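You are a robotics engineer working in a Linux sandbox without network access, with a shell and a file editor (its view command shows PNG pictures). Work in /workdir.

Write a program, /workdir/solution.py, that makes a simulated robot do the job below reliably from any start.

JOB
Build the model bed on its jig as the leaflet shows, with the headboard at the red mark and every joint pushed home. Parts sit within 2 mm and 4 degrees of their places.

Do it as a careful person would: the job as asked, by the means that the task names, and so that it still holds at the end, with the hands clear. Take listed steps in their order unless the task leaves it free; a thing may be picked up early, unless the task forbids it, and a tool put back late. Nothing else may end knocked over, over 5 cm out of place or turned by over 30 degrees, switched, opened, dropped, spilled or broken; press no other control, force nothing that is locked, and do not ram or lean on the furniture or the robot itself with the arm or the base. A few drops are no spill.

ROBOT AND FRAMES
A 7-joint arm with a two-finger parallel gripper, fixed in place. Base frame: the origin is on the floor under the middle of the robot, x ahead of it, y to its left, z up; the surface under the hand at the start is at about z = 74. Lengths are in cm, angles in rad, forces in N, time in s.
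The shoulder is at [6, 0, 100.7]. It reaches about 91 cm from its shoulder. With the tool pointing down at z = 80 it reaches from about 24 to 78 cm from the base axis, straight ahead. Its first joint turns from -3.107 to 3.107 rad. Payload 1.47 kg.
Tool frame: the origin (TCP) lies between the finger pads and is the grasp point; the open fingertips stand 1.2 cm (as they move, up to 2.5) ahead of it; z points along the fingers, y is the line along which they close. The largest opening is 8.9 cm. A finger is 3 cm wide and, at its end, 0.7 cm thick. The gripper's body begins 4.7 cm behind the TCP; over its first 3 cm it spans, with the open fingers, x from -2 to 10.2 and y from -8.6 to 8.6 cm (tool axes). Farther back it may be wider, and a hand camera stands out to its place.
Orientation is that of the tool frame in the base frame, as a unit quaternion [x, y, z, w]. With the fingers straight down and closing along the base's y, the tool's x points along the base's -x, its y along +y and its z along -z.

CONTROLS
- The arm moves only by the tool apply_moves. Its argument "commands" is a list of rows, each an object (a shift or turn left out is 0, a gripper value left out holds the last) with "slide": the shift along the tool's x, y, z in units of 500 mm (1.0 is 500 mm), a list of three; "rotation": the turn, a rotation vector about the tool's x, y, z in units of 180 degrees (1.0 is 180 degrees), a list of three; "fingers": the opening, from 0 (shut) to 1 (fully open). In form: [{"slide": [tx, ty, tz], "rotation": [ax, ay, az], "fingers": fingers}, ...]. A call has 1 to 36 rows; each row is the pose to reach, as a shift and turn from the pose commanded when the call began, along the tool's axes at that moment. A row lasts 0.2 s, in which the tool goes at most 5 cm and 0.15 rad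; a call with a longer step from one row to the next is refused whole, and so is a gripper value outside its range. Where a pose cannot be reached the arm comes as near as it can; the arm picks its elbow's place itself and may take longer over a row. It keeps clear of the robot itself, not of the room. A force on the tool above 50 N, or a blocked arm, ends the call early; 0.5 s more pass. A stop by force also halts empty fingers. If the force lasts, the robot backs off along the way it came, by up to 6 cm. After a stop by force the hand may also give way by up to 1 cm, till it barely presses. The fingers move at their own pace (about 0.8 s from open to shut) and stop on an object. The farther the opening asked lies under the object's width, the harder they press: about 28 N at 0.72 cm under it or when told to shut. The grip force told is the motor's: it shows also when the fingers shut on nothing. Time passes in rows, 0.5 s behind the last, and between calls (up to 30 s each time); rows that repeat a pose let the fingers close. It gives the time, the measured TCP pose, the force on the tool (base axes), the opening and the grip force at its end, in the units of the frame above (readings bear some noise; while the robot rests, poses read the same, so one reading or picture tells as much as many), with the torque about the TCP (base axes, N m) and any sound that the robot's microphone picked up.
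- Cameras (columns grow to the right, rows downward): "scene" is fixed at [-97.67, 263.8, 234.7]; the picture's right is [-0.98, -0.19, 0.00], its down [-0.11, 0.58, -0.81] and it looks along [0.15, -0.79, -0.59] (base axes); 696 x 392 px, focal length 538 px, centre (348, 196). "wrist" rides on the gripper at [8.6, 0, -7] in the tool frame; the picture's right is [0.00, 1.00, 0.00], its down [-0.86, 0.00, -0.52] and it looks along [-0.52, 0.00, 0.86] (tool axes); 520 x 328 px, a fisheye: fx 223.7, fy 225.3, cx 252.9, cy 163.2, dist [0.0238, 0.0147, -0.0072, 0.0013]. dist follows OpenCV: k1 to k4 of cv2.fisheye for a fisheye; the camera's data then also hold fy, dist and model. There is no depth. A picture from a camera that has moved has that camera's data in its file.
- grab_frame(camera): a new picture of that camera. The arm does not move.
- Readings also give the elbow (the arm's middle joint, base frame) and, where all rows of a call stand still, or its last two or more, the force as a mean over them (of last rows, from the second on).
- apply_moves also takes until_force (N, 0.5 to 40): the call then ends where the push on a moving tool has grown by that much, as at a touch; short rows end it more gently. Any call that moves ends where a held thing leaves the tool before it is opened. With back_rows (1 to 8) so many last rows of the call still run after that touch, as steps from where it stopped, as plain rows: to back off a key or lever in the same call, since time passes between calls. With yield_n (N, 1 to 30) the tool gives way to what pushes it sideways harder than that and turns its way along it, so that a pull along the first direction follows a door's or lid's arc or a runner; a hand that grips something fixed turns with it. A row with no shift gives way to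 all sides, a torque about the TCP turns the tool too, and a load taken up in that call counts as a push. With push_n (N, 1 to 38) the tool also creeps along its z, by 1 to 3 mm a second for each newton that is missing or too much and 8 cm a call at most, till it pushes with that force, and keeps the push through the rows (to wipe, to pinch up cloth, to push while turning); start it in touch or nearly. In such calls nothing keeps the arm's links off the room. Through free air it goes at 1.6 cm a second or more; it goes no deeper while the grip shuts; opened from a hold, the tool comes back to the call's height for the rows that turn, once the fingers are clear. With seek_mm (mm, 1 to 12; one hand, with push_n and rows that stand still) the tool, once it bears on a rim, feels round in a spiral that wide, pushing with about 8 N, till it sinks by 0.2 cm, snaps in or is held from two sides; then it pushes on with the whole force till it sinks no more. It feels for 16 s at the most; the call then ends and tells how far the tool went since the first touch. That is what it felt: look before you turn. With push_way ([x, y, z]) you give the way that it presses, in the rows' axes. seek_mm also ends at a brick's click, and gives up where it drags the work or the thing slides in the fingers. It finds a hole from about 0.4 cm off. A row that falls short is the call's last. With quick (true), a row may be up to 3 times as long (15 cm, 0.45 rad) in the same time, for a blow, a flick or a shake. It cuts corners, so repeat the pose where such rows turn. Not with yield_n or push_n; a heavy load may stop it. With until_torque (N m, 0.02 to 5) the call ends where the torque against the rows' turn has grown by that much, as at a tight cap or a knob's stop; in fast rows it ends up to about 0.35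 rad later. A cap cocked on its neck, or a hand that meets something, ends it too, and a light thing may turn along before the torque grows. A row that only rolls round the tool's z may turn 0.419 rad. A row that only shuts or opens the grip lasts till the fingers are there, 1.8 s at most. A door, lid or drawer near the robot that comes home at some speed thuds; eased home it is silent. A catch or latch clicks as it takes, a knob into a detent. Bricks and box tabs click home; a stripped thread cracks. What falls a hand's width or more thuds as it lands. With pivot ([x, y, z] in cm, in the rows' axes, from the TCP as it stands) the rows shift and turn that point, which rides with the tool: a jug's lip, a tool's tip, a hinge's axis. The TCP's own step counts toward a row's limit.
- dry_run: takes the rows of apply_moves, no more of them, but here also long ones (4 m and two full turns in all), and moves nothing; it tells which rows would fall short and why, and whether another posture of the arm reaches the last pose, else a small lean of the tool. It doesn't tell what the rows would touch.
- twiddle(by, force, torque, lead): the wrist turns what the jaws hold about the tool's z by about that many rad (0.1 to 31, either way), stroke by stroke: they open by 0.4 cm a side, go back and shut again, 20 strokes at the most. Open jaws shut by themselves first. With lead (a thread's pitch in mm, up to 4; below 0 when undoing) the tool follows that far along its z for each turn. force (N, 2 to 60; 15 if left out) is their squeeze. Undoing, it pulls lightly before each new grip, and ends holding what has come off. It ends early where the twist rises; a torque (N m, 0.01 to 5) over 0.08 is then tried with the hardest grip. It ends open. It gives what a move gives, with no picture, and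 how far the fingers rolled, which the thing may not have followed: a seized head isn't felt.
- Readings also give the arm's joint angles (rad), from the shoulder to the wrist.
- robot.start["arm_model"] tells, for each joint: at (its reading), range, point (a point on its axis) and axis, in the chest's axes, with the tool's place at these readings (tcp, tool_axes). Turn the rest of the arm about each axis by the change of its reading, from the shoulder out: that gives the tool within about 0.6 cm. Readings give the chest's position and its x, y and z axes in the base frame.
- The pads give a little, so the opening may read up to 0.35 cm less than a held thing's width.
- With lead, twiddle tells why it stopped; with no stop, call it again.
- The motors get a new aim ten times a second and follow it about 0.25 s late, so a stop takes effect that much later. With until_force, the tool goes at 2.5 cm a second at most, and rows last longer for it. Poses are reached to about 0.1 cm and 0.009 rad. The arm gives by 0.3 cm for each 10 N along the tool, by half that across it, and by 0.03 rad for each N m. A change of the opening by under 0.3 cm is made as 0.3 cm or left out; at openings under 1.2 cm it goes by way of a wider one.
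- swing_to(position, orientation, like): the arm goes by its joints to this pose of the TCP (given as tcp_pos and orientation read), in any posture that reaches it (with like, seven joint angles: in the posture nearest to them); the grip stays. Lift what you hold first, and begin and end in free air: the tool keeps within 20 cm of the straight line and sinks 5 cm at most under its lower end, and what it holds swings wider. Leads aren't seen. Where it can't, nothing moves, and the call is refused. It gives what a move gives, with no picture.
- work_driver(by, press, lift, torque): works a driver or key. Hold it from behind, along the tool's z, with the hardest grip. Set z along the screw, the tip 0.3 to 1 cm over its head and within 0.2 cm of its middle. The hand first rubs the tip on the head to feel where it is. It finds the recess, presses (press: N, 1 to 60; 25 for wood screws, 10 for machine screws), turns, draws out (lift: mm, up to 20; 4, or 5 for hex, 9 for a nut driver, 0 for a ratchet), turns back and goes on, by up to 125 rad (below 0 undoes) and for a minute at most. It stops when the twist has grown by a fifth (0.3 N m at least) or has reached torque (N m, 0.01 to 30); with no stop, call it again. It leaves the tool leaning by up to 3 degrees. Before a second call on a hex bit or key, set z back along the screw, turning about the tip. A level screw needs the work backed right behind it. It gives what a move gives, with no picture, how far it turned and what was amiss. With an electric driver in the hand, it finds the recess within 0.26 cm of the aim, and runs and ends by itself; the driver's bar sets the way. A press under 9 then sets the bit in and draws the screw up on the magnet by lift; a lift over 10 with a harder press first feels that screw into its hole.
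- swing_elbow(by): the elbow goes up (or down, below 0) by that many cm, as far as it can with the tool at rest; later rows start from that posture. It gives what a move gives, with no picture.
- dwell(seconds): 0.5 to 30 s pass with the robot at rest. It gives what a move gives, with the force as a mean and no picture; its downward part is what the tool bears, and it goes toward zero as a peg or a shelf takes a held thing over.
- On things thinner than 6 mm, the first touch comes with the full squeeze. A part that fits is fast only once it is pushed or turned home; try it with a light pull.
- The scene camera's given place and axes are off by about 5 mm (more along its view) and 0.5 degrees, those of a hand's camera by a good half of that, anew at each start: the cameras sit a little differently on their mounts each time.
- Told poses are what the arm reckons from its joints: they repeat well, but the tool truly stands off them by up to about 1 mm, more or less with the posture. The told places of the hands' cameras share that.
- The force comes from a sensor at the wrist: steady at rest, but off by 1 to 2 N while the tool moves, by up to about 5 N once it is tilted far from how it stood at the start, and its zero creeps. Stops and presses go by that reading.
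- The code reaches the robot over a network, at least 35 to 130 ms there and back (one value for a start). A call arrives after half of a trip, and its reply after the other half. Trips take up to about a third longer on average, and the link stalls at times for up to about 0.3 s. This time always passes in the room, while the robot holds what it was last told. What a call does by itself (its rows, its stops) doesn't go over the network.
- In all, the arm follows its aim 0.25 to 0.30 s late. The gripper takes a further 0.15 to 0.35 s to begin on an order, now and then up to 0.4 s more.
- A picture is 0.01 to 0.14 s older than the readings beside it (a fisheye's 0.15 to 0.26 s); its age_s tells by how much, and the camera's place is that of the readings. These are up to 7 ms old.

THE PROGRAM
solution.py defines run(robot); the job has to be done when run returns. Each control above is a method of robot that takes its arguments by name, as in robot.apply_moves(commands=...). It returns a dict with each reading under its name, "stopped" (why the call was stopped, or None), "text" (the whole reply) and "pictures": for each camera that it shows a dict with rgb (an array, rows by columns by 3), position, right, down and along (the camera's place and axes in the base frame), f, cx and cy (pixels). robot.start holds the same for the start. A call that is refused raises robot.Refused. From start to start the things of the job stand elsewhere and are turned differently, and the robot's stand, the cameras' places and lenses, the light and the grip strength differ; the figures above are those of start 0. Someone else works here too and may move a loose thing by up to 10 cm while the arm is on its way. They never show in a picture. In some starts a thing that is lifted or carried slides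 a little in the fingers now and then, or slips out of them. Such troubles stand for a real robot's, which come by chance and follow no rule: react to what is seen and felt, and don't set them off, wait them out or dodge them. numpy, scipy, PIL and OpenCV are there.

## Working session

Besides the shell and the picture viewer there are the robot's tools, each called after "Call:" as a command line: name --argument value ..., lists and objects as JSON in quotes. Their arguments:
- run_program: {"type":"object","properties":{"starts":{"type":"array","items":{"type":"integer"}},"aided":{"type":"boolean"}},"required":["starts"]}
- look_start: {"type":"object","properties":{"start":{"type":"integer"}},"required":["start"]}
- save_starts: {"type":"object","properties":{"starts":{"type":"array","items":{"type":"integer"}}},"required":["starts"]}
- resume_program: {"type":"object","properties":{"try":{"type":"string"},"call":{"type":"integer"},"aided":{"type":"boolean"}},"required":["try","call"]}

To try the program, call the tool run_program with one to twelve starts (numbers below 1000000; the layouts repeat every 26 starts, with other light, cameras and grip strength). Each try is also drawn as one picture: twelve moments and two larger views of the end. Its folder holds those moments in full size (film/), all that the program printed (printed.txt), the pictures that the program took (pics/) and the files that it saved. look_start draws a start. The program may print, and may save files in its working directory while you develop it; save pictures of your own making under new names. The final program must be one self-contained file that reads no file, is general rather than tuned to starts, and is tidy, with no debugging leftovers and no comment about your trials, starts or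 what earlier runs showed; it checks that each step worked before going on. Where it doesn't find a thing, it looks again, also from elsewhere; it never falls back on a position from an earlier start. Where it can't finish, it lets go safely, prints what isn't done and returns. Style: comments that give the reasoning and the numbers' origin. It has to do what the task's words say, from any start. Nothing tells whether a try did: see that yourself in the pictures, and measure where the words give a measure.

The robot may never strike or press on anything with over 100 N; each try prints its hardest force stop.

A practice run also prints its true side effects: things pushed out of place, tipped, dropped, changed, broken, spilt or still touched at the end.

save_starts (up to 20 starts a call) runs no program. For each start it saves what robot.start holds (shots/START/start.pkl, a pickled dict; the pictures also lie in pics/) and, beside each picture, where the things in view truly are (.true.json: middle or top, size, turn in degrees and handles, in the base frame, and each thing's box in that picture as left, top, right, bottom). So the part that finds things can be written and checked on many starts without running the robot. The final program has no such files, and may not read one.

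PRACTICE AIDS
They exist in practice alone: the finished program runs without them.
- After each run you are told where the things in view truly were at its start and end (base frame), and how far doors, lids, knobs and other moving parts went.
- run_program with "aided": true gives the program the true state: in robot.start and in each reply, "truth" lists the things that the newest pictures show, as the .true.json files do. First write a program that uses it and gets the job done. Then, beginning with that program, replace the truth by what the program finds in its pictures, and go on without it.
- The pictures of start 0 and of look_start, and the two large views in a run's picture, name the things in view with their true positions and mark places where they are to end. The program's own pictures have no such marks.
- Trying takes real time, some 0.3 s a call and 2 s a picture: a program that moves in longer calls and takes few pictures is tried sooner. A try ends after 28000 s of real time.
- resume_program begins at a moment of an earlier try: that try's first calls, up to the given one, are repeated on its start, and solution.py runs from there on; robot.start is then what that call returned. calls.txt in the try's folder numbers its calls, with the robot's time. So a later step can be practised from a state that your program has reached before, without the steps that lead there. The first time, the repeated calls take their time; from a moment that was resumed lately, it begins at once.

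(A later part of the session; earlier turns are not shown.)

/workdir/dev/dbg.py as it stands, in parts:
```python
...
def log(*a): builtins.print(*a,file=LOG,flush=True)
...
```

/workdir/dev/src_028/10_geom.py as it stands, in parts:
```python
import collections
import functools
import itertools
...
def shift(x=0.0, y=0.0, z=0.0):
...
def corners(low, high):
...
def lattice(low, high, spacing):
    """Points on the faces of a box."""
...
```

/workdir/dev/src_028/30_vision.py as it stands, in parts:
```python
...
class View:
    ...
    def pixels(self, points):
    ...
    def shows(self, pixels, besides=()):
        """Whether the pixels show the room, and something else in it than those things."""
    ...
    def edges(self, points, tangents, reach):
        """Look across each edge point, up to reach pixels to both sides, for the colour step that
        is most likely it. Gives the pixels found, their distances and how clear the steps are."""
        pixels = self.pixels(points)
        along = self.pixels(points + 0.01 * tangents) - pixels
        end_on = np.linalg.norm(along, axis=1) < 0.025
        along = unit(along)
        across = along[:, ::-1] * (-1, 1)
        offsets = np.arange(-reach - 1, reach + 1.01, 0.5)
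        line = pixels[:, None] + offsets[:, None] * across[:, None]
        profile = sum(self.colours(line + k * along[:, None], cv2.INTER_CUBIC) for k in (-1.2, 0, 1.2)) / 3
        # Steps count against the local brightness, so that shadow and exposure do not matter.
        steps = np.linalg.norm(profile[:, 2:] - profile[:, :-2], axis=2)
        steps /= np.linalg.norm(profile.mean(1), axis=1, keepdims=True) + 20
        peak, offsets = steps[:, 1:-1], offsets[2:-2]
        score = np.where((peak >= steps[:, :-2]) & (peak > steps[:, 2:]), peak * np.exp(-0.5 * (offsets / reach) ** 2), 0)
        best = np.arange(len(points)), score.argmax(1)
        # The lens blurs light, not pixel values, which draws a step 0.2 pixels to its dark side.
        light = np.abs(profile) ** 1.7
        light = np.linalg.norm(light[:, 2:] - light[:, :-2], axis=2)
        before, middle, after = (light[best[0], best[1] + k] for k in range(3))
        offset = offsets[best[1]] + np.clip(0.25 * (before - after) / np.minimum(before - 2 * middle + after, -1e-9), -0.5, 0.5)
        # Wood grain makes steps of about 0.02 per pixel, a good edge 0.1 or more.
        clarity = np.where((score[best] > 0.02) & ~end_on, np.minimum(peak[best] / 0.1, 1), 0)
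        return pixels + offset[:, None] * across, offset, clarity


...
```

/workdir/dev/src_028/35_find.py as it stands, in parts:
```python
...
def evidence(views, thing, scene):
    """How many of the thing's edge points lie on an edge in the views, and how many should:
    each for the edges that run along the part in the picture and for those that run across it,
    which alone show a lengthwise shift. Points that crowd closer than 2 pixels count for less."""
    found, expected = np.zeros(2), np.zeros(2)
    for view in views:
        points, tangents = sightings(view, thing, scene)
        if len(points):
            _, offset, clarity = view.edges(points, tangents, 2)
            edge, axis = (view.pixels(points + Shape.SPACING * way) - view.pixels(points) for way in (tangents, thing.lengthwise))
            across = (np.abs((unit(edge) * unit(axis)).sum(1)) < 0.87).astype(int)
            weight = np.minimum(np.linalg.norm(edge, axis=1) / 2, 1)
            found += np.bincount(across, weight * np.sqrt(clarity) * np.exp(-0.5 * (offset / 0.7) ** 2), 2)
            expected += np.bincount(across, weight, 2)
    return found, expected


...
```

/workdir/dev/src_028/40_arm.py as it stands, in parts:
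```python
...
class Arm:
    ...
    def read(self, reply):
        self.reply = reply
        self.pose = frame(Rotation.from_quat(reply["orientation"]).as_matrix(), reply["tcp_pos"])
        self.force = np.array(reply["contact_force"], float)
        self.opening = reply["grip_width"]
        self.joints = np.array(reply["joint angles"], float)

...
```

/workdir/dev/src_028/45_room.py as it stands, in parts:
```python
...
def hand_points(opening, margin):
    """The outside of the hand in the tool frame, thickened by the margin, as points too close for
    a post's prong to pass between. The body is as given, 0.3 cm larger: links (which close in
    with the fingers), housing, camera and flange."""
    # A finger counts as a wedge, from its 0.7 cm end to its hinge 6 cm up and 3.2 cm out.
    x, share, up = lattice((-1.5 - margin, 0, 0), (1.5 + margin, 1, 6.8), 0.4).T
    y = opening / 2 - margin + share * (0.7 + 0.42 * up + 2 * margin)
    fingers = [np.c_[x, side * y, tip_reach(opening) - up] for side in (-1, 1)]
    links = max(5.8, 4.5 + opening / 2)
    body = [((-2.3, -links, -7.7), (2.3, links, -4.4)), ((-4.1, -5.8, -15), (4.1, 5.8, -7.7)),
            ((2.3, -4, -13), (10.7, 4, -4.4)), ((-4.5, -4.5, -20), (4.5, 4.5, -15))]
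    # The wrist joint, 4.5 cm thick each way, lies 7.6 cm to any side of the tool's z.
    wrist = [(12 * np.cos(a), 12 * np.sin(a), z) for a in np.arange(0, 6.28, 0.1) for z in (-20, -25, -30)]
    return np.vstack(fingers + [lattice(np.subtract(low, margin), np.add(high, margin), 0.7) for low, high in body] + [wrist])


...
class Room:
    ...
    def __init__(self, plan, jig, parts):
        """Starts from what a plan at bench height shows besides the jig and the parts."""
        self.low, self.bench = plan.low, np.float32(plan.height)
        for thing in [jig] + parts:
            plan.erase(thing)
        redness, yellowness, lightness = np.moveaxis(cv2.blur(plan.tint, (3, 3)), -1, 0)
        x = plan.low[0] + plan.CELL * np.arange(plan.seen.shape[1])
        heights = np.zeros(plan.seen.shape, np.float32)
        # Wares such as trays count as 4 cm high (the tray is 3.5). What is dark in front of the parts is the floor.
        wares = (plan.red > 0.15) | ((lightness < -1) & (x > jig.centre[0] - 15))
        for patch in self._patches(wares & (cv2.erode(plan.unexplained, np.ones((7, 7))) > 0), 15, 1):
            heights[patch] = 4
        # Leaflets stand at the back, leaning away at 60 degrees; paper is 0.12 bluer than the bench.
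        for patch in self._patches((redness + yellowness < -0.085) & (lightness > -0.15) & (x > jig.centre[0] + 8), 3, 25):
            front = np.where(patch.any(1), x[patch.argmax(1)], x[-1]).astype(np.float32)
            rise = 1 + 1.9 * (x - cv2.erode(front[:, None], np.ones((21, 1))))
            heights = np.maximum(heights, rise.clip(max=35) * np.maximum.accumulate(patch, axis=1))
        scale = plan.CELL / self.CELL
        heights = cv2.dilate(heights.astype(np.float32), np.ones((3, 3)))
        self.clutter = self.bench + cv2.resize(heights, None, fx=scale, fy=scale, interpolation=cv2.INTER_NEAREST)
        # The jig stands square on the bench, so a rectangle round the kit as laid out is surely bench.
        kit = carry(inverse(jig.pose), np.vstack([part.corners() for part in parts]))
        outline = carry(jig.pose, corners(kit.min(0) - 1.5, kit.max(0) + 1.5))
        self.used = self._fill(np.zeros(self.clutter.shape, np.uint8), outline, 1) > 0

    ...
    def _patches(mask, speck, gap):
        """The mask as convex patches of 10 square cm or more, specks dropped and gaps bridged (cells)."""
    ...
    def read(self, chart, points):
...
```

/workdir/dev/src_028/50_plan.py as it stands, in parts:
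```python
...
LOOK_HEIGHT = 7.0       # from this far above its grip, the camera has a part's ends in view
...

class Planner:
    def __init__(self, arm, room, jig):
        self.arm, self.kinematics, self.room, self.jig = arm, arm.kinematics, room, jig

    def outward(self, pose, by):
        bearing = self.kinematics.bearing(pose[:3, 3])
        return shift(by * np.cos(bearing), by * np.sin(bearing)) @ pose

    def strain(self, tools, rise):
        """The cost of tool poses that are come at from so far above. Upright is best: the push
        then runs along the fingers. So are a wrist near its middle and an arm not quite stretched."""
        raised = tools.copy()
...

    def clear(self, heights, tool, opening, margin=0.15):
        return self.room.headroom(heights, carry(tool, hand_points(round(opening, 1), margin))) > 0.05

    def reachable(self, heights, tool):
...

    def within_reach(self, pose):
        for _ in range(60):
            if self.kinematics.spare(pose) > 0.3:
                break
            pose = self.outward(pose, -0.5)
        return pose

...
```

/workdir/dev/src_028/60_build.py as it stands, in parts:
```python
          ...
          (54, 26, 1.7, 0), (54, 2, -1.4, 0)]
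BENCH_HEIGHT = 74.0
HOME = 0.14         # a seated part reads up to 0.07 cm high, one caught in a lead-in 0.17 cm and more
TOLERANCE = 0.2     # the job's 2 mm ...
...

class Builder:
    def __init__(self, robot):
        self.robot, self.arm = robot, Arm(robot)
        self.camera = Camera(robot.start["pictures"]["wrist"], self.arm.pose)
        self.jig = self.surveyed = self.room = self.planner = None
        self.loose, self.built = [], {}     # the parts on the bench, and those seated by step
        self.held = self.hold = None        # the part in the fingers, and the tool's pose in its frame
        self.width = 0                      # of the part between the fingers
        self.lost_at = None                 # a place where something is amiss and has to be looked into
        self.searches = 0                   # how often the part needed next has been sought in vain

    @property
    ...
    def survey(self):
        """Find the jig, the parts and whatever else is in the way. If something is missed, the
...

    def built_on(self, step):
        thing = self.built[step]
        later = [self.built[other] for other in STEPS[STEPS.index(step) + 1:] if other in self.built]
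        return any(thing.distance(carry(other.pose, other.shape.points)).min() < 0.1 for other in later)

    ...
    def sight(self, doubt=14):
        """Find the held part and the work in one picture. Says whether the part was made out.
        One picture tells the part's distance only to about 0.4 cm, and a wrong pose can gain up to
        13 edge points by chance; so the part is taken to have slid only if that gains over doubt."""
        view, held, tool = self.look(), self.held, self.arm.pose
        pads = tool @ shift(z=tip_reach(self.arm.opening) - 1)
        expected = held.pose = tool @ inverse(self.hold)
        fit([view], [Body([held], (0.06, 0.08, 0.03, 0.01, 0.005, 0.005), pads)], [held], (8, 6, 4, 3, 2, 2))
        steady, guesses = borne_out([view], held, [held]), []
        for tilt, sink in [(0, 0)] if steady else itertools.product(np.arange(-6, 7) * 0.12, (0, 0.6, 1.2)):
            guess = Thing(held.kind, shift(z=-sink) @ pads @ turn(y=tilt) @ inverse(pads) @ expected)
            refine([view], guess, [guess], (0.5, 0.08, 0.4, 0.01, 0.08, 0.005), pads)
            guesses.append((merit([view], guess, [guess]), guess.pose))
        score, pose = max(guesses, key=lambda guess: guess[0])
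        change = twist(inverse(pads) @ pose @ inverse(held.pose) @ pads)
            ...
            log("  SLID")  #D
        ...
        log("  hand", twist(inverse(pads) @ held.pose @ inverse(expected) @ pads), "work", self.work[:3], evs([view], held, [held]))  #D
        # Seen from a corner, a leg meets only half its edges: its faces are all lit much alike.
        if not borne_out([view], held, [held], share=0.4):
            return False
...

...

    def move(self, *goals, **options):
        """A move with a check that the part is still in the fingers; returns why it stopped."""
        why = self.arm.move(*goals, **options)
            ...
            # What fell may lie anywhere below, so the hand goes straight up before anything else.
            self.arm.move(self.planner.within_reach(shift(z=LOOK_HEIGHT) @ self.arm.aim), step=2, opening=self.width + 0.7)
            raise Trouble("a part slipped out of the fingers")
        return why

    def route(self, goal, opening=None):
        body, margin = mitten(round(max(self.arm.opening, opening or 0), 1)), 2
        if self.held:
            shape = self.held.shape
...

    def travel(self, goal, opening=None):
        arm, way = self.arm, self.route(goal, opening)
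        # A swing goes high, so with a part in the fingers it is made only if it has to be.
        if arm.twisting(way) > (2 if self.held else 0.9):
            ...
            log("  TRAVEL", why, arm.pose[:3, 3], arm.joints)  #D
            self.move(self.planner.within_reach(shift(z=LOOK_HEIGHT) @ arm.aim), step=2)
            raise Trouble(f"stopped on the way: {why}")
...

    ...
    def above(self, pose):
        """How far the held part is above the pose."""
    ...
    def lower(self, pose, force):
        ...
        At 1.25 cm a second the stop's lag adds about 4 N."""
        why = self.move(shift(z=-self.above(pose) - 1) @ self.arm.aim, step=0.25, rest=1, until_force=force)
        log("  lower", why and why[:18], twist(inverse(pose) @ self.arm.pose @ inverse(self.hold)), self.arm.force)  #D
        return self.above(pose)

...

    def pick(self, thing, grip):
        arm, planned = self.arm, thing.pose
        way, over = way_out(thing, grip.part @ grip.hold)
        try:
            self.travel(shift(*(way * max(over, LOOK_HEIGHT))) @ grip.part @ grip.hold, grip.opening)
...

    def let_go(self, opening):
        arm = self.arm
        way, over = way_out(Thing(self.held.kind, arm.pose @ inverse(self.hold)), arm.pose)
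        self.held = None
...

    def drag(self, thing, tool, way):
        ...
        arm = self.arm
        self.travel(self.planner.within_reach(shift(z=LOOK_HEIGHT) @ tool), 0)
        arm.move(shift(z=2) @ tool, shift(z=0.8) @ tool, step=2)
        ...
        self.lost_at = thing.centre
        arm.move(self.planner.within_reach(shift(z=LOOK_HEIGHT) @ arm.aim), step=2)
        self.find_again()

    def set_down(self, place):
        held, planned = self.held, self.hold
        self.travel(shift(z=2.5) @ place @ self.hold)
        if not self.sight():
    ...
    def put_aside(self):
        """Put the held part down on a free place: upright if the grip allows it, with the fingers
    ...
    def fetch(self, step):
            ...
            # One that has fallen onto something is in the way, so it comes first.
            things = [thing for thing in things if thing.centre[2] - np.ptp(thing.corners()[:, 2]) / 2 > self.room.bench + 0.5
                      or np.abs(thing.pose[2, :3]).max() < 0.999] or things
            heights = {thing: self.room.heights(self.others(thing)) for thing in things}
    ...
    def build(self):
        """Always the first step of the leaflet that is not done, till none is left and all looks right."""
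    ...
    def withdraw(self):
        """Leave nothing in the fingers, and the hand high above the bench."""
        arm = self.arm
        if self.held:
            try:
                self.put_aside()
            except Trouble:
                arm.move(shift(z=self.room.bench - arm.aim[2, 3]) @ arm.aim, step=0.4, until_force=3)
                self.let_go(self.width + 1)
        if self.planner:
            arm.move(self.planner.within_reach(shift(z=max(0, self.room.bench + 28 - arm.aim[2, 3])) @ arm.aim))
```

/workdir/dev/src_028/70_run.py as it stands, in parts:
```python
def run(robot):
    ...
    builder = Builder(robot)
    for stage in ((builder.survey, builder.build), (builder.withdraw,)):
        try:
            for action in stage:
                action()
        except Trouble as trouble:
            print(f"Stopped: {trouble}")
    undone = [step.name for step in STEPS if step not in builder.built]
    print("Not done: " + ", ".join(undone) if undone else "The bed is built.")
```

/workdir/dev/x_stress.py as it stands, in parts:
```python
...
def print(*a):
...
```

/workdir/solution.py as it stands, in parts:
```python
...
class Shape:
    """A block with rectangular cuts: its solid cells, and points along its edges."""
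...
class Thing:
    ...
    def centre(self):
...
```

```bash
cd /workdir; cat > /tmp/ed.py <<'E'
def sub(f,a,b,n=1):
    p='/workdir/dev/src/'+f; s=open(p).read(); assert s.count(a)==n,(f,a,s.count(a)); open(p,'w').write(s.replace(a,b))
E
python3 - <<'E'
exec(open('/tmp/ed.py').read())
sub('10_geom.py','import collections\n','''"""Builds the model bed on its jig, step by step as the leaflet shows.

The wrist camera surveys the bench, and models of the jig and the twenty parts are fitted to the
edges in its pictures; the same fit tells the camera's true place on the tool. Each part is then
gripped (by way of a lay-by if it is far off or the wrong way up), sighted in the fingers together
with the work, lowered into its joints under a light push, and measured where it sits. Whatever
has been moved, has slid or has fallen is sought again and taken from where it then lies.
"""

import collections
import contextlib
''')
sub('30_vision.py','''        score = np.where((peak >= steps[:, :-2]) & (peak > steps[:, 2:]), peak * np.exp(-0.5 * (offsets / reach) ** 2), 0)
''','''        score = ((peak >= steps[:, :-2]) & (peak > steps[:, 2:])) * peak * np.exp(-0.5 * (offsets / reach) ** 2)
''')
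sub('30_vision.py','''        offset = offsets[best[1]] + np.clip(0.25 * (before - after) / np.minimum(before - 2 * middle + after, -1e-9), -0.5, 0.5)
''','''        curvature = np.minimum(before - 2 * middle + after, -1e-9)
        offset = offsets[best[1]] + np.clip(0.25 * (before - after) / curvature, -0.5, 0.5)
''')
sub('35_find.py','''            edge, axis = (view.pixels(points + Shape.SPACING * way) - view.pixels(points) for way in (tangents, thing.lengthwise))
''','''            edge, axis = (view.pixels(points + Shape.SPACING * way) - view.pixels(points)
                          for way in (tangents, thing.lengthwise))
''')
sub('45_room.py','''    body = [((-2.3, -links, -7.7), (2.3, links, -4.4)), ((-4.1, -5.8, -15), (4.1, 5.8, -7.7)),
            ((2.3, -4, -13), (10.7, 4, -4.4)), ((-4.5, -4.5, -20), (4.5, 4.5, -15))]
''','''    boxes = [((-2.3, -links, -7.7), (2.3, links, -4.4)), ((-4.1, -5.8, -15), (4.1, 5.8, -7.7)),
             ((2.3, -4, -13), (10.7, 4, -4.4)), ((-4.5, -4.5, -20), (4.5, 4.5, -15))]
    body = [lattice(np.subtract(low, margin), np.add(high, margin), 0.7) for low, high in boxes]
''')
sub('45_room.py','''    return np.vstack(fingers + [lattice(np.subtract(low, margin), np.add(high, margin), 0.7) for low, high in body] + [wrist])''','''    return np.vstack(fingers + body + [wrist])''')
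sub('45_room.py','''        for patch in self._patches((redness + yellowness < -0.085) & (lightness > -0.15) & (x > jig.centre[0] + 8), 3, 25):
''','''        paper = (redness + yellowness < -0.085) & (lightness > -0.15) & (x > jig.centre[0] + 8)
        for patch in self._patches(paper, 3, 25):
''')
sub('60_build.py','''            self.arm.move(self.planner.within_reach(shift(z=LOOK_HEIGHT) @ self.arm.aim), step=2, opening=self.width + 0.7)
''','''            self.arm.move(self.raised(self.arm.aim), step=2, opening=self.width + 0.7)
''')
sub('60_build.py','''    def move(self, *goals, **options):
''','''    def raised(self, tool, by=LOOK_HEIGHT):
        return self.planner.within_reach(shift(z=by) @ tool)

    def move(self, *goals, **options):
''')
sub('60_build.py','self.move(self.planner.within_reach(shift(z=LOOK_HEIGHT) @ arm.aim), step=2)','self.move(self.raised(arm.aim), step=2)')
sub('60_build.py','arm.move(self.planner.within_reach(shift(z=LOOK_HEIGHT) @ arm.aim), step=2)','arm.move(self.raised(arm.aim), step=2)')
sub('60_build.py','self.travel(self.planner.within_reach(shift(z=LOOK_HEIGHT) @ tool), 0)','self.travel(self.raised(tool), 0)')
sub('60_build.py','''            things = [thing for thing in things if thing.centre[2] - np.ptp(thing.corners()[:, 2]) / 2 > self.room.bench + 0.5
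''','''            things = [thing for thing in things if thing.corners()[:, 2].min() > self.room.bench + 0.5
''')
sub('60_build.py','''        # Seen from a corner, a leg meets only half its edges: its faces are all lit much alike.
''','''        # Held at a steep lean, a leg shows only about half of its edges clearly.
''')
sub('60_build.py','''        """Leave nothing in the fingers, and the hand high above the bench."""
        arm = self.arm
        if self.held:
            try:
                self.put_aside()
            except Trouble:
                arm.move(shift(z=self.room.bench - arm.aim[2, 3]) @ arm.aim, step=0.4, until_force=3)
                self.let_go(self.width + 1)
        if self.planner:
            arm.move(self.planner.within_reach(shift(z=max(0, self.room.bench + 28 - arm.aim[2, 3])) @ arm.aim))
''','''        """Leave nothing in the fingers, and the hand high above the bench. A part for which there
        is no free place is set down on whatever is below it."""
        arm = self.arm
        with contextlib.suppress(Trouble):
            if self.held:
                self.put_aside()
        with contextlib.suppress(Trouble):
            if self.held:
                arm.move(shift(z=self.room.bench - arm.aim[2, 3]) @ arm.aim, step=0.4, until_force=3)
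                self.let_go(self.width + 1)
            if self.planner:
                arm.move(self.raised(arm.aim, max(0, self.room.bench + 28 - arm.aim[2, 3])))
''')
sub('70_run.py','''    for stage in ((builder.survey, builder.build), (builder.withdraw,)):
        try:
            for action in stage:
                action()
        except Trouble as trouble:
            print(f"Stopped: {trouble}")
''','''    try:
        builder.survey()
        builder.build()
    except Trouble as trouble:
        print(f"Stopped: {trouble}")
    finally:
        builder.withdraw()
''')
# docstrings and the origin of numbers
sub('50_plan.py','''class Planner:
''','''class Planner:
    """Chooses how to take each part, and the ways through the air, from the arm model and the room's map."""

''')
sub('50_plan.py','''    def clear(self, heights, tool, opening, margin=0.15):
''','''    def clear(self, heights, tool, opening, margin=0.15):
        """Whether the hand has room there. The margin covers the millimetre to which poses are reached."""
''')
sub('50_plan.py','''    def within_reach(self, pose):
''','''    def within_reach(self, pose):
        """The pose, drawn in towards the shoulder as far as it has to be."""
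''')
sub('50_plan.py','''    def outward(self, pose, by):
''','''    def outward(self, pose, by):
        """The pose, shifted level and away from the shoulder."""
''')
sub('60_build.py','''class Builder:
''','''class Builder:
    """Does the job, and keeps account of where every part is."""

''')
sub('60_build.py','''BENCH_HEIGHT = 74.0
''','''BENCH_HEIGHT = 74.0  # as the task gives it; the fit of the jig tells it exactly
''')
sub('60_build.py','''    def route(self, goal, opening=None):
''','''    def route(self, goal, opening=None):
        """The planner's path for the hand and whatever it holds."""
''')
sub('60_build.py','''    def travel(self, goal, opening=None):
''','''    def travel(self, goal, opening=None):
        """Go to the goal through free air, by way of the plain posture if the arm would twist up."""
''')
sub('60_build.py','''    def pick(self, thing, grip):
''','''    def pick(self, thing, grip):
        """Look at the part from close by, come down round it with care, and shut the fingers. The
        grip has worked if they stop within their pads' give of its width, and it shows in them."""
''')
sub('60_build.py','''    def let_go(self, opening):
''','''    def let_go(self, opening):
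        """Open the fingers and draw them off the part, in the plane of their pads."""
''')
sub('60_build.py','''    def set_down(self, place):
''','''    def set_down(self, place):
        """Lay the held part on the bench. If it does not arrive as planned, the place is looked into."""
''')
sub('60_build.py','''    def built_on(self, step):
''','''    def built_on(self, step):
        """Whether the part of a later step touches this one."""
''')
E
grep -n "BENCH_HEIGHT = " -B2 -A8 dev/src/60_build.py
cat > dev/final.sh <<'E'
#!/bin/bash
cd /workdir; cat dev/src/*.py | grep -v '#D$' > solution.py; python3 -m py_compile solution.py; rm -rf __pycache__
E
chmod +x dev/final.sh; dev/final.sh; wc solution.py
cat > dev/lint.py <<'E'
import ast,builtins,re,symtable
src=open('/workdir/solution.py').read(); tree=ast.parse(src)
names={n.id for n in ast.walk(tree) if isinstance(n,ast.Name) and isinstance(n.ctx,ast.Load)}
attrs={n.attr for n in ast.walk(tree) if isinstance(n,ast.Attribute) and isinstance(n.ctx,ast.Load)}
top=symtable.symtable(src,'s','exec')
defined={s.get_name() for s in top.get_symbols() if s.is_assigned() or s.is_imported()}
print('unused top',defined-names)
def walk(t):
    for s in t.get_symbols():
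        if s.is_global() and s.is_referenced() and s.get_name() not in defined and not hasattr(builtins,s.get_name()): print('undefined',t.get_name(),s.get_name())
    for c in t.get_children(): walk(c)
walk(top)
for n in ast.walk(tree):
    if isinstance(n,ast.FunctionDef):
        if n.name not in names|attrs and not n.name.startswith('__'): print('unused def',n.name)
        ld={m.id for m in ast.walk(n) if isinstance(m,ast.Name) and isinstance(m.ctx,ast.Load)}
        st={m.id for m in ast.walk(n) if isinstance(m,ast.Name) and isinstance(m.ctx,ast.Store)}|{a.arg for a in n.args.args}
        if st-ld-{'_','self'}: print('unused local',n.name,st-ld-{'_','self'})
print('unused attrs',{n.attr for n in ast.walk(tree) if isinstance(n,ast.Attribute) and isinstance(n.ctx,ast.Store)}-attrs)
for i,l in enumerate(src.split('\n')):
    if len(l)>120 or l!=l.rstrip(): print('line',i+1,len(l))
E
python3 dev/lint.py
```

```text
9-          (62, -42, -0.4, 0.55), (71, -24, -0.2, 0.5), (71, -4, 0, 0.5), (70, 16, 0, 0.5), (67, 38, 0.2, 0.55),
10-          (54, 26, 1.7, 0), (54, 2, -1.4, 0)]
11:BENCH_HEIGHT = 74.0  # as the task gives it; the fit of the jig tells it exactly
12-HOME = 0.14         # a seated part reads up to 0.07 cm high, one caught in a lead-in 0.17 cm and more
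13-TOLERANCE = 0.2     # the job's 2 mm ...
14-MOST_TURN = 0.07    # ... and 4 degrees
15-ROUNDS = 36         # of fetching, putting aside or searching, for one step
16-PATIENCE = 2600     # seconds; four times what a build takes when nothing goes wrong
17-SEARCHES = 2        # of the whole bench, before a part counts as lost
18-
19-
  1947  12862 104820 solution.py
unused top {'run'}
unused def run
unused local lower {'why'}
unused attrs {'force'}
```

```bash
cd /workdir; python3 - <<'E'
exec(open('/tmp/ed.py').read())
sub('60_build.py','''        why = self.move(shift(z=-self.above(pose) - 1) @ self.arm.aim, step=0.25, rest=1, until_force=force)
        log("  lower", why and why[:18],''','''        self.move(shift(z=-self.above(pose) - 1) @ self.arm.aim, step=0.25, rest=1, until_force=force)
        log("  lower", str(self.arm.reply["stopped"])[:18],''')
sub('40_arm.py','''        self.force = np.array(reply["contact_force"], float)
''','''        self.force = np.array(reply["contact_force"], float)  #D
''')
sub('60_build.py','''BENCH_HEIGHT = 74.0  # as the task gives it; the fit of the jig tells it exactly
HOME = 0.14         # a''','''BENCH_HEIGHT = 74   # as the task gives it; the fit of the jig tells it exactly
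HOME = 0.14         # a''')
E
dev/final.sh; python3 dev/lint.py; sed -i 's/^SEED=1;/SEED=2;/' dev/x_stress.py; dev/mk.sh dev/dbg.py dev/x_stress.py; sync
```

```text
unused top {'run'}
unused def run
unused attrs set()
```

Call:
run_program --starts '[4,12,14,16,19,11]' --aided true

```text
start 4: the program ran to its end; ended at 1631 s after 806 calls; force stops 0; side effects: none; picture: runs/029_start4/film.png
truly, at the start (base frame, cm): model leg middle [37.3, 47.9, 76.8], turned 174.0 degrees; model leg middle [37.3, 41.9, 76.8], turned 162.0 degrees; model leg middle [32.6, 0.5, 76.8], turned -154.0 degrees; model leg middle [46.7, -14.5, 76.8], turned -161.0 degrees; long side rail middle [35.6, 22.4, 75.3], turned 83.0 degrees; long side rail middle [41.2, 23.5, 75.3], turned 87.0 degrees; foot rail middle [52.1, 2.9, 75.3], turned 0.0 degrees; notched head rail middle [55.8, 41.0, 75.3], turned 171.0 degrees; centre beam middle [51.0, -0.6, 74.7], turned 2.0 degrees; model slat middle [52.7, -5.5, 74.5], turned -2.0 degrees; model slat middle [63.6, -13.8, 74.5], turned -13.0 degrees; model slat middle [57.9, -22.4, 74.5], turned -1.0 degrees; model slat middle [54.6, -19.1, 74.5], turned 0.0 degrees; model slat middle [57.4, 66.5, 74.5], turned -6.0 degrees; forked post middle [37.8, 60.8, 75.0], turned -6.0 degrees; forked post middle [34.9, -11.5, 75.0], turned 7.0 degrees
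truly, at the end (base frame, cm): model leg middle [45.3, 11.0, 77.8], turned 90.0 degrees; model leg middle [62.3, 11.0, 77.8], turned 90.0 degrees; model leg middle [62.3, 34.0, 77.8], turned -180.0 degrees; model leg middle [45.3, 34.0, 77.8], turned 90.0 degrees; long side rail middle [62.3, 22.5, 79.3], turned 90.0 degrees; long side rail middle [45.3, 22.5, 79.3], turned -90.0 degrees; foot rail middle [53.8, 11.0, 79.3], turned 0.0 degrees; notched head rail middle [53.8, 34.0, 79.3], turned -180.0 degrees; centre beam middle [53.8, 22.5, 79.3], turned 90.0 degrees; model slat middle [53.8, 18.7, 80.5], turned 0.0 degrees; model slat middle [53.8, 14.9, 80.5], turned 0.0 degrees; model slat middle [53.8, 26.3, 80.5], turned 0.0 degrees; model slat middle [53.9, 22.5, 80.5], turned 0.0 degrees; model slat middle [53.8, 30.1, 80.5], turned -180.0 degrees; forked post middle [48.3, 34.0, 83.8], turned 90.0 degrees; forked post middle [59.3, 34.0, 83.8], turned -90.0 degrees
The bed is built.

start 12: the program ran to its end; ended at 1198 s after 625 calls; force stops 0; side effects: none; picture: runs/029_start12/film.png
truly, at the start (base frame, cm): model leg middle [42.8, 36.6, 76.8], turned -140.0 degrees; model leg middle [41.9, 49.2, 76.8], turned 131.0 degrees; model leg middle [46.7, -13.2, 76.8], turned -117.0 degrees; model leg middle [41.8, -20.5, 76.8], turned -32.0 degrees; long side rail middle [42.5, 16.5, 75.3], turned 96.0 degrees; long side rail middle [47.6, 16.0, 75.3], turned -91.0 degrees; foot rail middle [57.4, -6.2, 75.3], turned 5.0 degrees; notched head rail middle [65.5, 30.8, 75.3], turned 177.0 degrees; centre beam middle [64.2, -10.4, 74.7], turned 0.0 degrees; model slat middle [64.9, -15.6, 74.5], turned 1.0 degrees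; model slat middle [62.1, -20.3, 74.5], turned 0.0 degrees; model slat middle [73.0, -23.8, 74.5], turned -179.0 degrees; model slat middle [67.1, -31.9, 74.5], turned 34.0 degrees; model slat middle [73.1, 53.8, 74.5], turned 1.0 degrees; forked post middle [48.2, 51.1, 75.0], turned -4.0 degrees; forked post middle [47.9, -26.4, 75.0], turned 11.0 degrees
truly, at the end (base frame, cm): model leg middle [72.3, 24.0, 77.8], turned 180.0 degrees; model leg middle [55.3, 24.0, 77.8], turned 0.0 degrees; model leg middle [55.3, 1.0, 77.8], turned -90.0 degrees; model leg middle [72.3, 1.0, 77.8], turned 0.0 degrees; long side rail middle [55.3, 12.5, 79.3], turned -90.0 degrees; long side rail middle [72.3, 12.5, 79.3], turned 90.0 degrees; foot rail middle [63.8, 1.0, 79.3], turned 0.0 degrees; notched head rail middle [63.9, 24.0, 79.3], turned 180.0 degrees; centre beam middle [63.8, 12.5, 79.3], turned 90.0 degrees; model slat middle [63.8, 4.9, 80.5], turned 0.0 degrees; model slat middle [63.9, 8.7, 80.5], turned 0.0 degrees; model slat middle [63.8, 16.3, 80.5], turned 180.0 degrees; model slat middle [63.8, 12.5, 80.5], turned 0.0 degrees; model slat middle [63.8, 20.1, 80.5], turned 0.0 degrees; forked post middle [58.4, 24.0, 83.8], turned 90.0 degrees; forked post middle [69.4, 24.0, 83.8], turned 90.0 degrees
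The bed is built.

start 14: the program ran to its end; ended at 1079 s after 572 calls; force stops 0; side effects: none; picture: runs/029_start14/film.png
truly, at the start (base frame, cm): model leg middle [42.3, 37.7, 76.8], turned 60.0 degrees; model leg middle [36.3, 33.3, 76.8], turned 118.0 degrees; model leg middle [38.2, -14.1, 76.8], turned 84.0 degrees; model leg middle [35.8, -8.4, 76.8], turned -154.0 degrees; long side rail middle [36.9, 13.2, 75.3], turned 93.0 degrees; long side rail middle [41.4, 4.6, 75.3], turned -94.0 degrees; foot rail middle [55.7, -7.0, 75.3], turned -1.0 degrees; notched head rail middle [59.6, 30.6, 75.3], turned 176.0 degrees; centre beam middle [59.2, -10.4, 74.7], turned 0.0 degrees; model slat middle [58.3, -15.8, 74.5], turned -1.0 degrees; model slat middle [61.1, -19.1, 74.5], turned 0.0 degrees; model slat middle [56.7, -23.7, 74.5], turned 8.0 degrees; model slat middle [60.1, -30.1, 74.5], turned 178.0 degrees; model slat middle [57.4, 56.4, 74.5], turned -5.0 degrees; forked post middle [41.9, 50.2, 75.0], turned 12.0 degrees; forked post middle [38.9, -26.0, 75.0], turned -21.0 degrees
truly, at the end (base frame, cm): model leg middle [67.3, 1.0, 77.8], turned 0.0 degrees; model leg middle [67.3, 24.0, 77.8], turned 90.0 degrees; model leg middle [50.3, 24.0, 77.8], turned 90.0 degrees; model leg middle [50.3, 1.0, 77.8], turned -90.0 degrees; long side rail middle [50.3, 12.5, 79.3], turned -90.0 degrees; long side rail middle [67.3, 12.5, 79.3], turned 90.0 degrees; foot rail middle [58.8, 1.0, 79.3], turned 0.0 degrees; notched head rail middle [58.9, 24.0, 79.3], turned 180.0 degrees; centre beam middle [58.9, 12.5, 79.3], turned -90.0 degrees; model slat middle [58.8, 12.5, 80.5], turned 0.0 degrees; model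 slat middle [58.9, 20.1, 80.5], turned 0.0 degrees; model slat middle [58.8, 8.7, 80.5], turned 0.0 degrees; model slat middle [58.9, 4.9, 80.5], turned 180.0 degrees; model slat middle [58.8, 16.3, 80.5], turned 0.0 degrees; forked post middle [64.4, 24.0, 83.8], turned -90.0 degrees; forked post middle [53.4, 24.0, 83.8], turned -90.0 degrees
The bed is built.

start 16: the program ran to its end; ended at 1307 s after 662 calls; force stops 0; side effects: none; picture: runs/029_start16/film.png
truly, at the start (base frame, cm): model leg middle [48.7, 36.2, 76.8], turned 133.0 degrees; model leg middle [43.1, 43.9, 76.8], turned -160.0 degrees; model leg middle [44.2, -12.3, 76.8], turned -142.0 degrees; model leg middle [67.8, -24.3, 76.8], turned 172.0 degrees; long side rail middle [43.7, 16.0, 75.3], turned 86.0 degrees; long side rail middle [50.2, 10.1, 75.3], turned -89.0 degrees; foot rail middle [68.5, -5.3, 75.3], turned 3.0 degrees; notched head rail middle [62.1, 30.5, 75.3], turned -176.0 degrees; centre beam middle [69.5, -10.3, 74.7], turned 5.0 degrees; model slat middle [62.3, -14.9, 74.5], turned -4.0 degrees; model slat middle [60.9, -19.0, 74.5], turned 1.0 degrees; model slat middle [56.0, -32.0, 74.5], turned 1.0 degrees; model slat middle [75.5, -29.9, 74.5], turned -2.0 degrees; model slat middle [60.8, 57.1, 74.5], turned -1.0 degrees; forked post middle [48.5, 50.4, 75.0], turned 0.0 degrees; forked post middle [44.8, -22.1, 75.0], turned -5.0 degrees
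truly, at the end (base frame, cm): model leg middle [72.3, 1.0, 77.8], turned 90.0 degrees; model leg middle [55.3, 1.0, 77.8], turned 90.0 degrees; model leg middle [72.3, 24.1, 77.8], turned -90.0 degrees; model leg middle [55.3, 24.0, 77.8], turned -180.0 degrees; long side rail middle [72.4, 12.6, 79.3], turned 90.0 degrees; long side rail middle [55.3, 12.5, 79.3], turned -90.0 degrees; foot rail middle [63.8, 1.0, 79.3], turned 0.0 degrees; notched head rail middle [63.9, 24.0, 79.3], turned -180.0 degrees; centre beam middle [63.9, 12.5, 79.3], turned 90.0 degrees; model slat middle [63.9, 4.9, 80.5], turned 0.0 degrees; model slat middle [63.9, 8.7, 80.5], turned 0.0 degrees; model slat middle [63.8, 12.6, 80.5], turned 0.0 degrees; model slat middle [63.9, 16.3, 80.5], turned 0.0 degrees; model slat middle [63.8, 20.1, 80.5], turned 0.0 degrees; forked post middle [58.4, 24.0, 83.8], turned -90.0 degrees; forked post middle [69.4, 24.1, 83.8], turned 90.0 degrees
The bed is built.

start 19: the program ran to its end; ended at 1715 s after 785 calls; force stops 0; side effects: none; picture: runs/029_start19/film.png
truly, at the start (base frame, cm): model leg middle [34.8, 38.0, 76.8], turned 141.0 degrees; model leg middle [59.4, 29.5, 76.8], turned 8.0 degrees; model leg middle [32.6, -26.8, 76.8], turned -127.0 degrees; model leg middle [32.9, -16.5, 76.8], turned -127.0 degrees; long side rail middle [32.2, 13.5, 75.3], turned 89.0 degrees; long side rail middle [36.9, 3.6, 75.3], turned -85.0 degrees; foot rail middle [57.3, -5.8, 75.3], turned 2.0 degrees; notched head rail middle [51.5, 33.7, 75.3], turned 0.0 degrees; centre beam middle [53.7, -10.6, 74.7], turned 1.0 degrees; model slat middle [55.9, -15.5, 74.5], turned 6.0 degrees; model slat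 middle [56.2, -21.0, 74.5], turned -1.0 degrees; model slat middle [54.3, -24.4, 74.5], turned 1.0 degrees; model slat middle [68.7, -28.9, 74.5], turned 180.0 degrees; model slat middle [53.4, 55.8, 74.5], turned -170.0 degrees; forked post middle [34.9, 49.0, 75.0], turned 8.0 degrees; forked post middle [39.8, -24.4, 75.0], turned -14.0 degrees
truly, at the end (base frame, cm): model leg middle [62.3, 1.0, 77.8], turned 90.0 degrees; model leg middle [45.3, 24.0, 77.8], turned -90.0 degrees; model leg middle [45.3, 1.0, 77.8], turned -90.0 degrees; model leg middle [62.3, 24.0, 77.8], turned -90.0 degrees; long side rail middle [45.3, 12.4, 79.3], turned -90.0 degrees; long side rail middle [62.3, 12.5, 79.3], turned 90.0 degrees; foot rail middle [53.8, 1.0, 79.3], turned 0.0 degrees; notched head rail middle [53.9, 24.0, 79.3], turned -180.0 degrees; centre beam middle [53.9, 12.5, 79.3], turned 90.0 degrees; model slat middle [53.9, 4.9, 80.5], turned 0.0 degrees; model slat middle [53.8, 12.5, 80.5], turned 0.0 degrees; model slat middle [53.9, 16.3, 80.5], turned 0.0 degrees; model slat middle [53.9, 8.7, 80.5], turned -180.0 degrees; model slat middle [53.9, 20.1, 80.5], turned -180.0 degrees; forked post middle [48.4, 24.0, 83.8], turned -90.0 degrees; forked post middle [59.4, 24.0, 83.8], turned 90.0 degrees
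The bed is built.

start 11: the program ran to its end; ended at 1364 s after 679 calls; force stops 0; side effects: none; picture: runs/029_start11/film.png
truly, at the start (base frame, cm): model leg middle [38.8, 30.8, 76.8], turned -164.0 degrees; model leg middle [35.6, 37.0, 76.8], turned 64.0 degrees; model leg middle [36.9, -11.3, 76.8], turned 27.0 degrees; model leg middle [44.5, -14.8, 76.8], turned 11.0 degrees; long side rail middle [32.3, 13.1, 75.3], turned 96.0 degrees; long side rail middle [36.7, 12.3, 75.3], turned -90.0 degrees; foot rail middle [56.5, -7.1, 75.3], turned 1.0 degrees; notched head rail middle [55.4, 32.3, 75.3], turned 178.0 degrees; centre beam middle [54.2, -10.4, 74.7], turned 0.0 degrees; model slat middle [30.6, -13.8, 74.5], turned -89.0 degrees; model slat middle [58.6, -16.3, 74.5], turned 9.0 degrees; model slat middle [52.2, -23.6, 74.5], turned 8.0 degrees; model slat middle [57.8, -36.9, 74.5], turned 21.0 degrees; model slat middle [52.9, 56.5, 74.5], turned 2.0 degrees; forked post middle [34.5, 47.1, 75.0], turned 6.0 degrees; forked post middle [38.3, -24.6, 75.0], turned 10.0 degrees
truly, at the end (base frame, cm): model leg middle [62.3, 1.0, 77.8], turned -180.0 degrees; model leg middle [45.3, 24.0, 77.8], turned -90.0 degrees; model leg middle [62.3, 24.0, 77.8], turned 90.0 degrees; model leg middle [45.3, 1.0, 77.8], turned 90.0 degrees; long side rail middle [45.3, 12.5, 79.3], turned -90.0 degrees; long side rail middle [62.3, 12.5, 79.3], turned 90.0 degrees; foot rail middle [53.8, 1.0, 79.3], turned 0.0 degrees; notched head rail middle [53.8, 24.0, 79.3], turned -180.0 degrees; centre beam middle [53.8, 12.5, 79.3], turned 90.0 degrees; model slat middle [53.8, 16.3, 80.5], turned 0.0 degrees; model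 slat middle [53.8, 4.9, 80.5], turned 0.0 degrees; model slat middle [53.8, 8.7, 80.5], turned 0.0 degrees; model slat middle [53.8, 12.5, 80.5], turned 0.0 degrees; model slat middle [53.7, 20.1, 80.5], turned -180.0 degrees; forked post middle [48.3, 24.0, 83.8], turned -90.0 degrees; forked post middle [59.3, 24.0, 83.8], turned 90.0 degrees
The bed is built.
```

```bash
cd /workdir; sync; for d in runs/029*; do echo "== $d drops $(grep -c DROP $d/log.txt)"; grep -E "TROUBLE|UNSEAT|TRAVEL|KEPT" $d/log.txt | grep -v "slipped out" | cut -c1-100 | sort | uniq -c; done
```

```text
== runs/029_start11 drops 10
== runs/029_start12 drops 7
      1  TROUBLE the grip missed
== runs/029_start14 drops 6
== runs/029_start16 drops 8
      1  TROUBLE a part lies the other way round
      1  TROUBLE the fingers have no room
== runs/029_start19 drops 8
      1  TROUBLE a part is not where it was
      6  TROUBLE the fingers have no room
== runs/029_start4 drops 11
      1  TROUBLE a part is not where it was
     18  TROUBLE a part lies the other way round
      1  TROUBLE the grip missed
      1  TROUBLE the part has slid in the fingers
```

```bash
cd /workdir; n=$(grep -n "other way round" runs/029_start4/log.txt | head -1 | cut -d: -f1); sed -n "$((n-22)),$((n+125))p" runs/029_start4/log.txt | grep -v -E "PRINT|checkpoint|TROUBLE a part lies" | cut -c1-150 | sed -n '1,38p;95,112p'; echo; n=$(grep -n "no room" runs/029_start19/log.txt | head -1 | cut -d: -f1); sed -n "$((n-12)),$((n+50))p" runs/029_start19/log.txt | grep -v -E "PRINT" | cut -c1-150
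```

```text
  hand [-0.005 -0.001 -0.006  0.005 -0.    -0.002] work [0. 0. 0.] ev 126/188 18/21
  FORCED row 3 of 29
  DROP post forced drop 3.91 [38.05 45.61 81.74] 1295.0
 TROUBLE a part slipped out of the fingers
left post 1297.2
   [v184 call 634]
  SWING [31.86 35.44 88.51] [43.601 39.611 87.449] [ 0.197 -0.185  0.796  2.534 -0.056  0.48   0.606]
   [v185 call 638]
   [v186 call 640]
   [v187 call 642]
   [v188 call 644]
  FOUND flat post 73.9 False [36.936 52.955 75.115] [-0.  1. -0.] ev 497/734 82/126 True
  measure post 3 [-0.012 -0.027 -0.026] 0.011 ev 207/261 43/55
  measure slat 3 [ 0.028 -0.065 -0.066] 0.013 ev 251/272 12/19
 find again [38.404 47.309 78.755] []
left post 1317.0
  see post True ev 69/79 20/35
   [v189 call 646]
  side post 1.1
left post 1328.4
  see post True ev 69/81 23/35
   [v190 call 648]
  side post -2.4
 pick post cost 5.9 tilt 0.00 roll 0.00 moved [-0.028  0.015 -0.001] None w 2.01 23.2 [ 0.021 -0.007  0.023]
  free [-0.006 -0.007 -0.003] gain 0.7 True
   [v191 call 652]
  hand [-0.045  0.064 -0.011 -0.001 -0.002  0.001] work [ 0.033 -0.042  0.077] ev 33/39 21/35
  free [ 0.006 -0.02  -0.   ] gain 0.5 True
   [v192 call 654]
  hand [-0.022  0.005 -0.007  0.    -0.     0.   ] work [-0.034 -0.026  0.052] ev 30/40 20/35
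  lower stopped in row 4:  [-0.002 -0.019  0.102 -0.002  0.001  0.   ] [-0.1 -0.1  0.6]
  see post True ev 65/85 22/35
   [v193 call 660]
  side post 10.0
left post 1352.1
  see post True ev 63/79 18/35
   [v194 call 662]
  side post 1.4
left post 1421.3

   edge [39.175 31.15  74.888] dark plank [44.656 29.709 74.712] 0.63 ev 557/818 157/312 True [] -1.13
   edge [42.281 53.499 81.321] dark plank [47.688 52.452 80.584] 0.43 ev 296/565 19/163 False [] 3.86
   edge [35.205 56.208 79.458] dark plank [36.513 56.334 78.875] 0.29 ev 103/368 62/194 False [] -4.94
  FOUND in space dark plank [44.656 29.709 74.712] [-0.015 -1.     0.015]
  measure cherry plank 5 [ 0.066 -0.004  0.005] 0.019 ev 372/487 71/108
  measure slat 5 [ 0.025 -0.014 -0.002] 0.026 ev 372/414 21/28
  measure slat 5 [0.028 0.013 0.036] 0.004 ev 479/589 35/49
  measure slat 3 [0.003 0.045 0.072] 0.002 ev 349/372 22/33
  measure slat 3 [0.033 0.043 0.087] 0.004 ev 330/376 25/35
 find again [44.651 29.73  74.784] []
  see dark plank True ev 77/128 35/56
   [v180 call 606]
 TROUBLE the fingers have no room
plank 2 1318.9
   <checkpoint step call 606>
  see dark plank True ev 75/126 33/56
   [v181 call 608]
 TROUBLE the fingers have no room
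plank 2 1323.6
   <checkpoint step call 608>
  see dark plank True ev 75/126 34/56
   [v182 call 610]
 TROUBLE the fingers have no room
plank 2 1328.2
   <checkpoint step call 610>
  see dark plank True ev 80/126 35/56
   [v183 call 612]
 TROUBLE the fingers have no room
plank 2 1332.9
   <checkpoint step call 612>
  see dark plank True ev 75/126 32/56
   [v184 call 614]
 TROUBLE the fingers have no room
plank 2 1337.5
   <checkpoint step call 614>
  see dark plank True ev 84/138 33/56
   [v185 call 616]
 pick dark plank cost 7.3 tilt 0.76 roll 0.01 moved [-0.001 -0.005  0.   ] None w 2.41 28.0 [0.066 0.049 0.021]
  free [ 0.142 -0.05  -0.018] gain 12.0 False
   [v186 call 620]
  hand [ 0.011 -0.054 -0.     0.001 -0.     0.   ] work [ 0.091 -0.022  0.111] ev 39/87 33/54
  free [ 0.133 -0.001 -0.017] gain 0.9 True
   [v187 call 622]
  hand [ 0.004  0.019  0.012 -0.013 -0.002  0.003] work [0.097 0.089 0.08 ] ev 77/85 32/54
  lower stopped in row 4:  [-0.197 -0.023 -0.048 -0.    -0.     0.001] [-0.1 -0.8  1.8]
  see dark plank True ev 97/112 8/15
   [v188 call 628]
 pick dark plank cost 3.6 tilt 0.82 roll -0.00 moved [-0.05  -0.005  0.002] None w 1.19 27.9 [-0.054 -0.048  0.061]
  free [-0.023  0.032  0.004] gain 0.3 True
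   [v189 call 632]
  hand [-0.004  0.047 -0.     0.003  0.    -0.001] work [-0.099  0.163  0.028] ev 64/74 10/11
  free [ 0.004 -0.026  0.   ] gain 0.3 True
   [v190 call 634]
  hand [-0.007  0.016 -0.002 -0.     0.    -0.   ] work [ 0.042 -0.12   0.039] ev 67/74 11/11
  lower stopped in row 4:  [-0.05  -0.025 -0.017 -0.003  0.004 -0.002] [ 0.1 -0.2  0.1]
  see dark plank True ev 126/164 18/20
   [v191 call 640]
 pick dark plank cost 0.1 tilt 0.00 roll -0.00 moved [ 0.143 -0.058 -0.007] None w 1.19 28.5 [ 0.022 -0.037  0.008]
```

```bash
cd /workdir; sed -n '/v193 call/,/v214 call/p' runs/029_start4/log.txt | grep -E "side|pick|see" | cut -c1-70 | tr '\n' ' ' | sed -E 's/ +/ /g; s/see post True//g'; SC=1 python3 dev/sn.py 029_start4 193 194 195 -193 -194 -195; cp dev/a.png dev/b.png;  SC=1 python3 dev/sn.py 029_start19 180 -180 186; python3 -c "
import cv2,numpy as np
cv2.imwrite('dev/a.png',np.vstack([cv2.imread('dev/b.png'),cv2.imread('dev/a.png')]))"
```

```text
 side post 10.0  ev 63/79 18/35 side post 1.4  ev 68/87 22/35 side post 9.1  ev 64/79 18/35 side post 2.2  ev 68/87 21/35 side post 7.7  ev 65/79 18/35 side post 1.1  ev 66/87 18/35 side post 6.6  ev 63/79 19/35 side post 2.2  ev 65/85 21/35 side post 4.7  ev 64/79 18/35 side post 0.6  ev 69/87 18/35 side post 5.0  ev 64/79 18/35 side post 1.3  ev 66/87 15/35 side post 8.0  ev 66/79 18/35 side post 3.9  ev 65/87 20/35 side post 4.3  ev 63/79 16/35 side post 3.2  ev 66/87 17/35 side post 6.9  ev 64/79 16/35 side post -0.7 pick post cost 5.8 tilt 0.01 roll 0.00 moved [-0.021 0.016 -0. ] N 
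```

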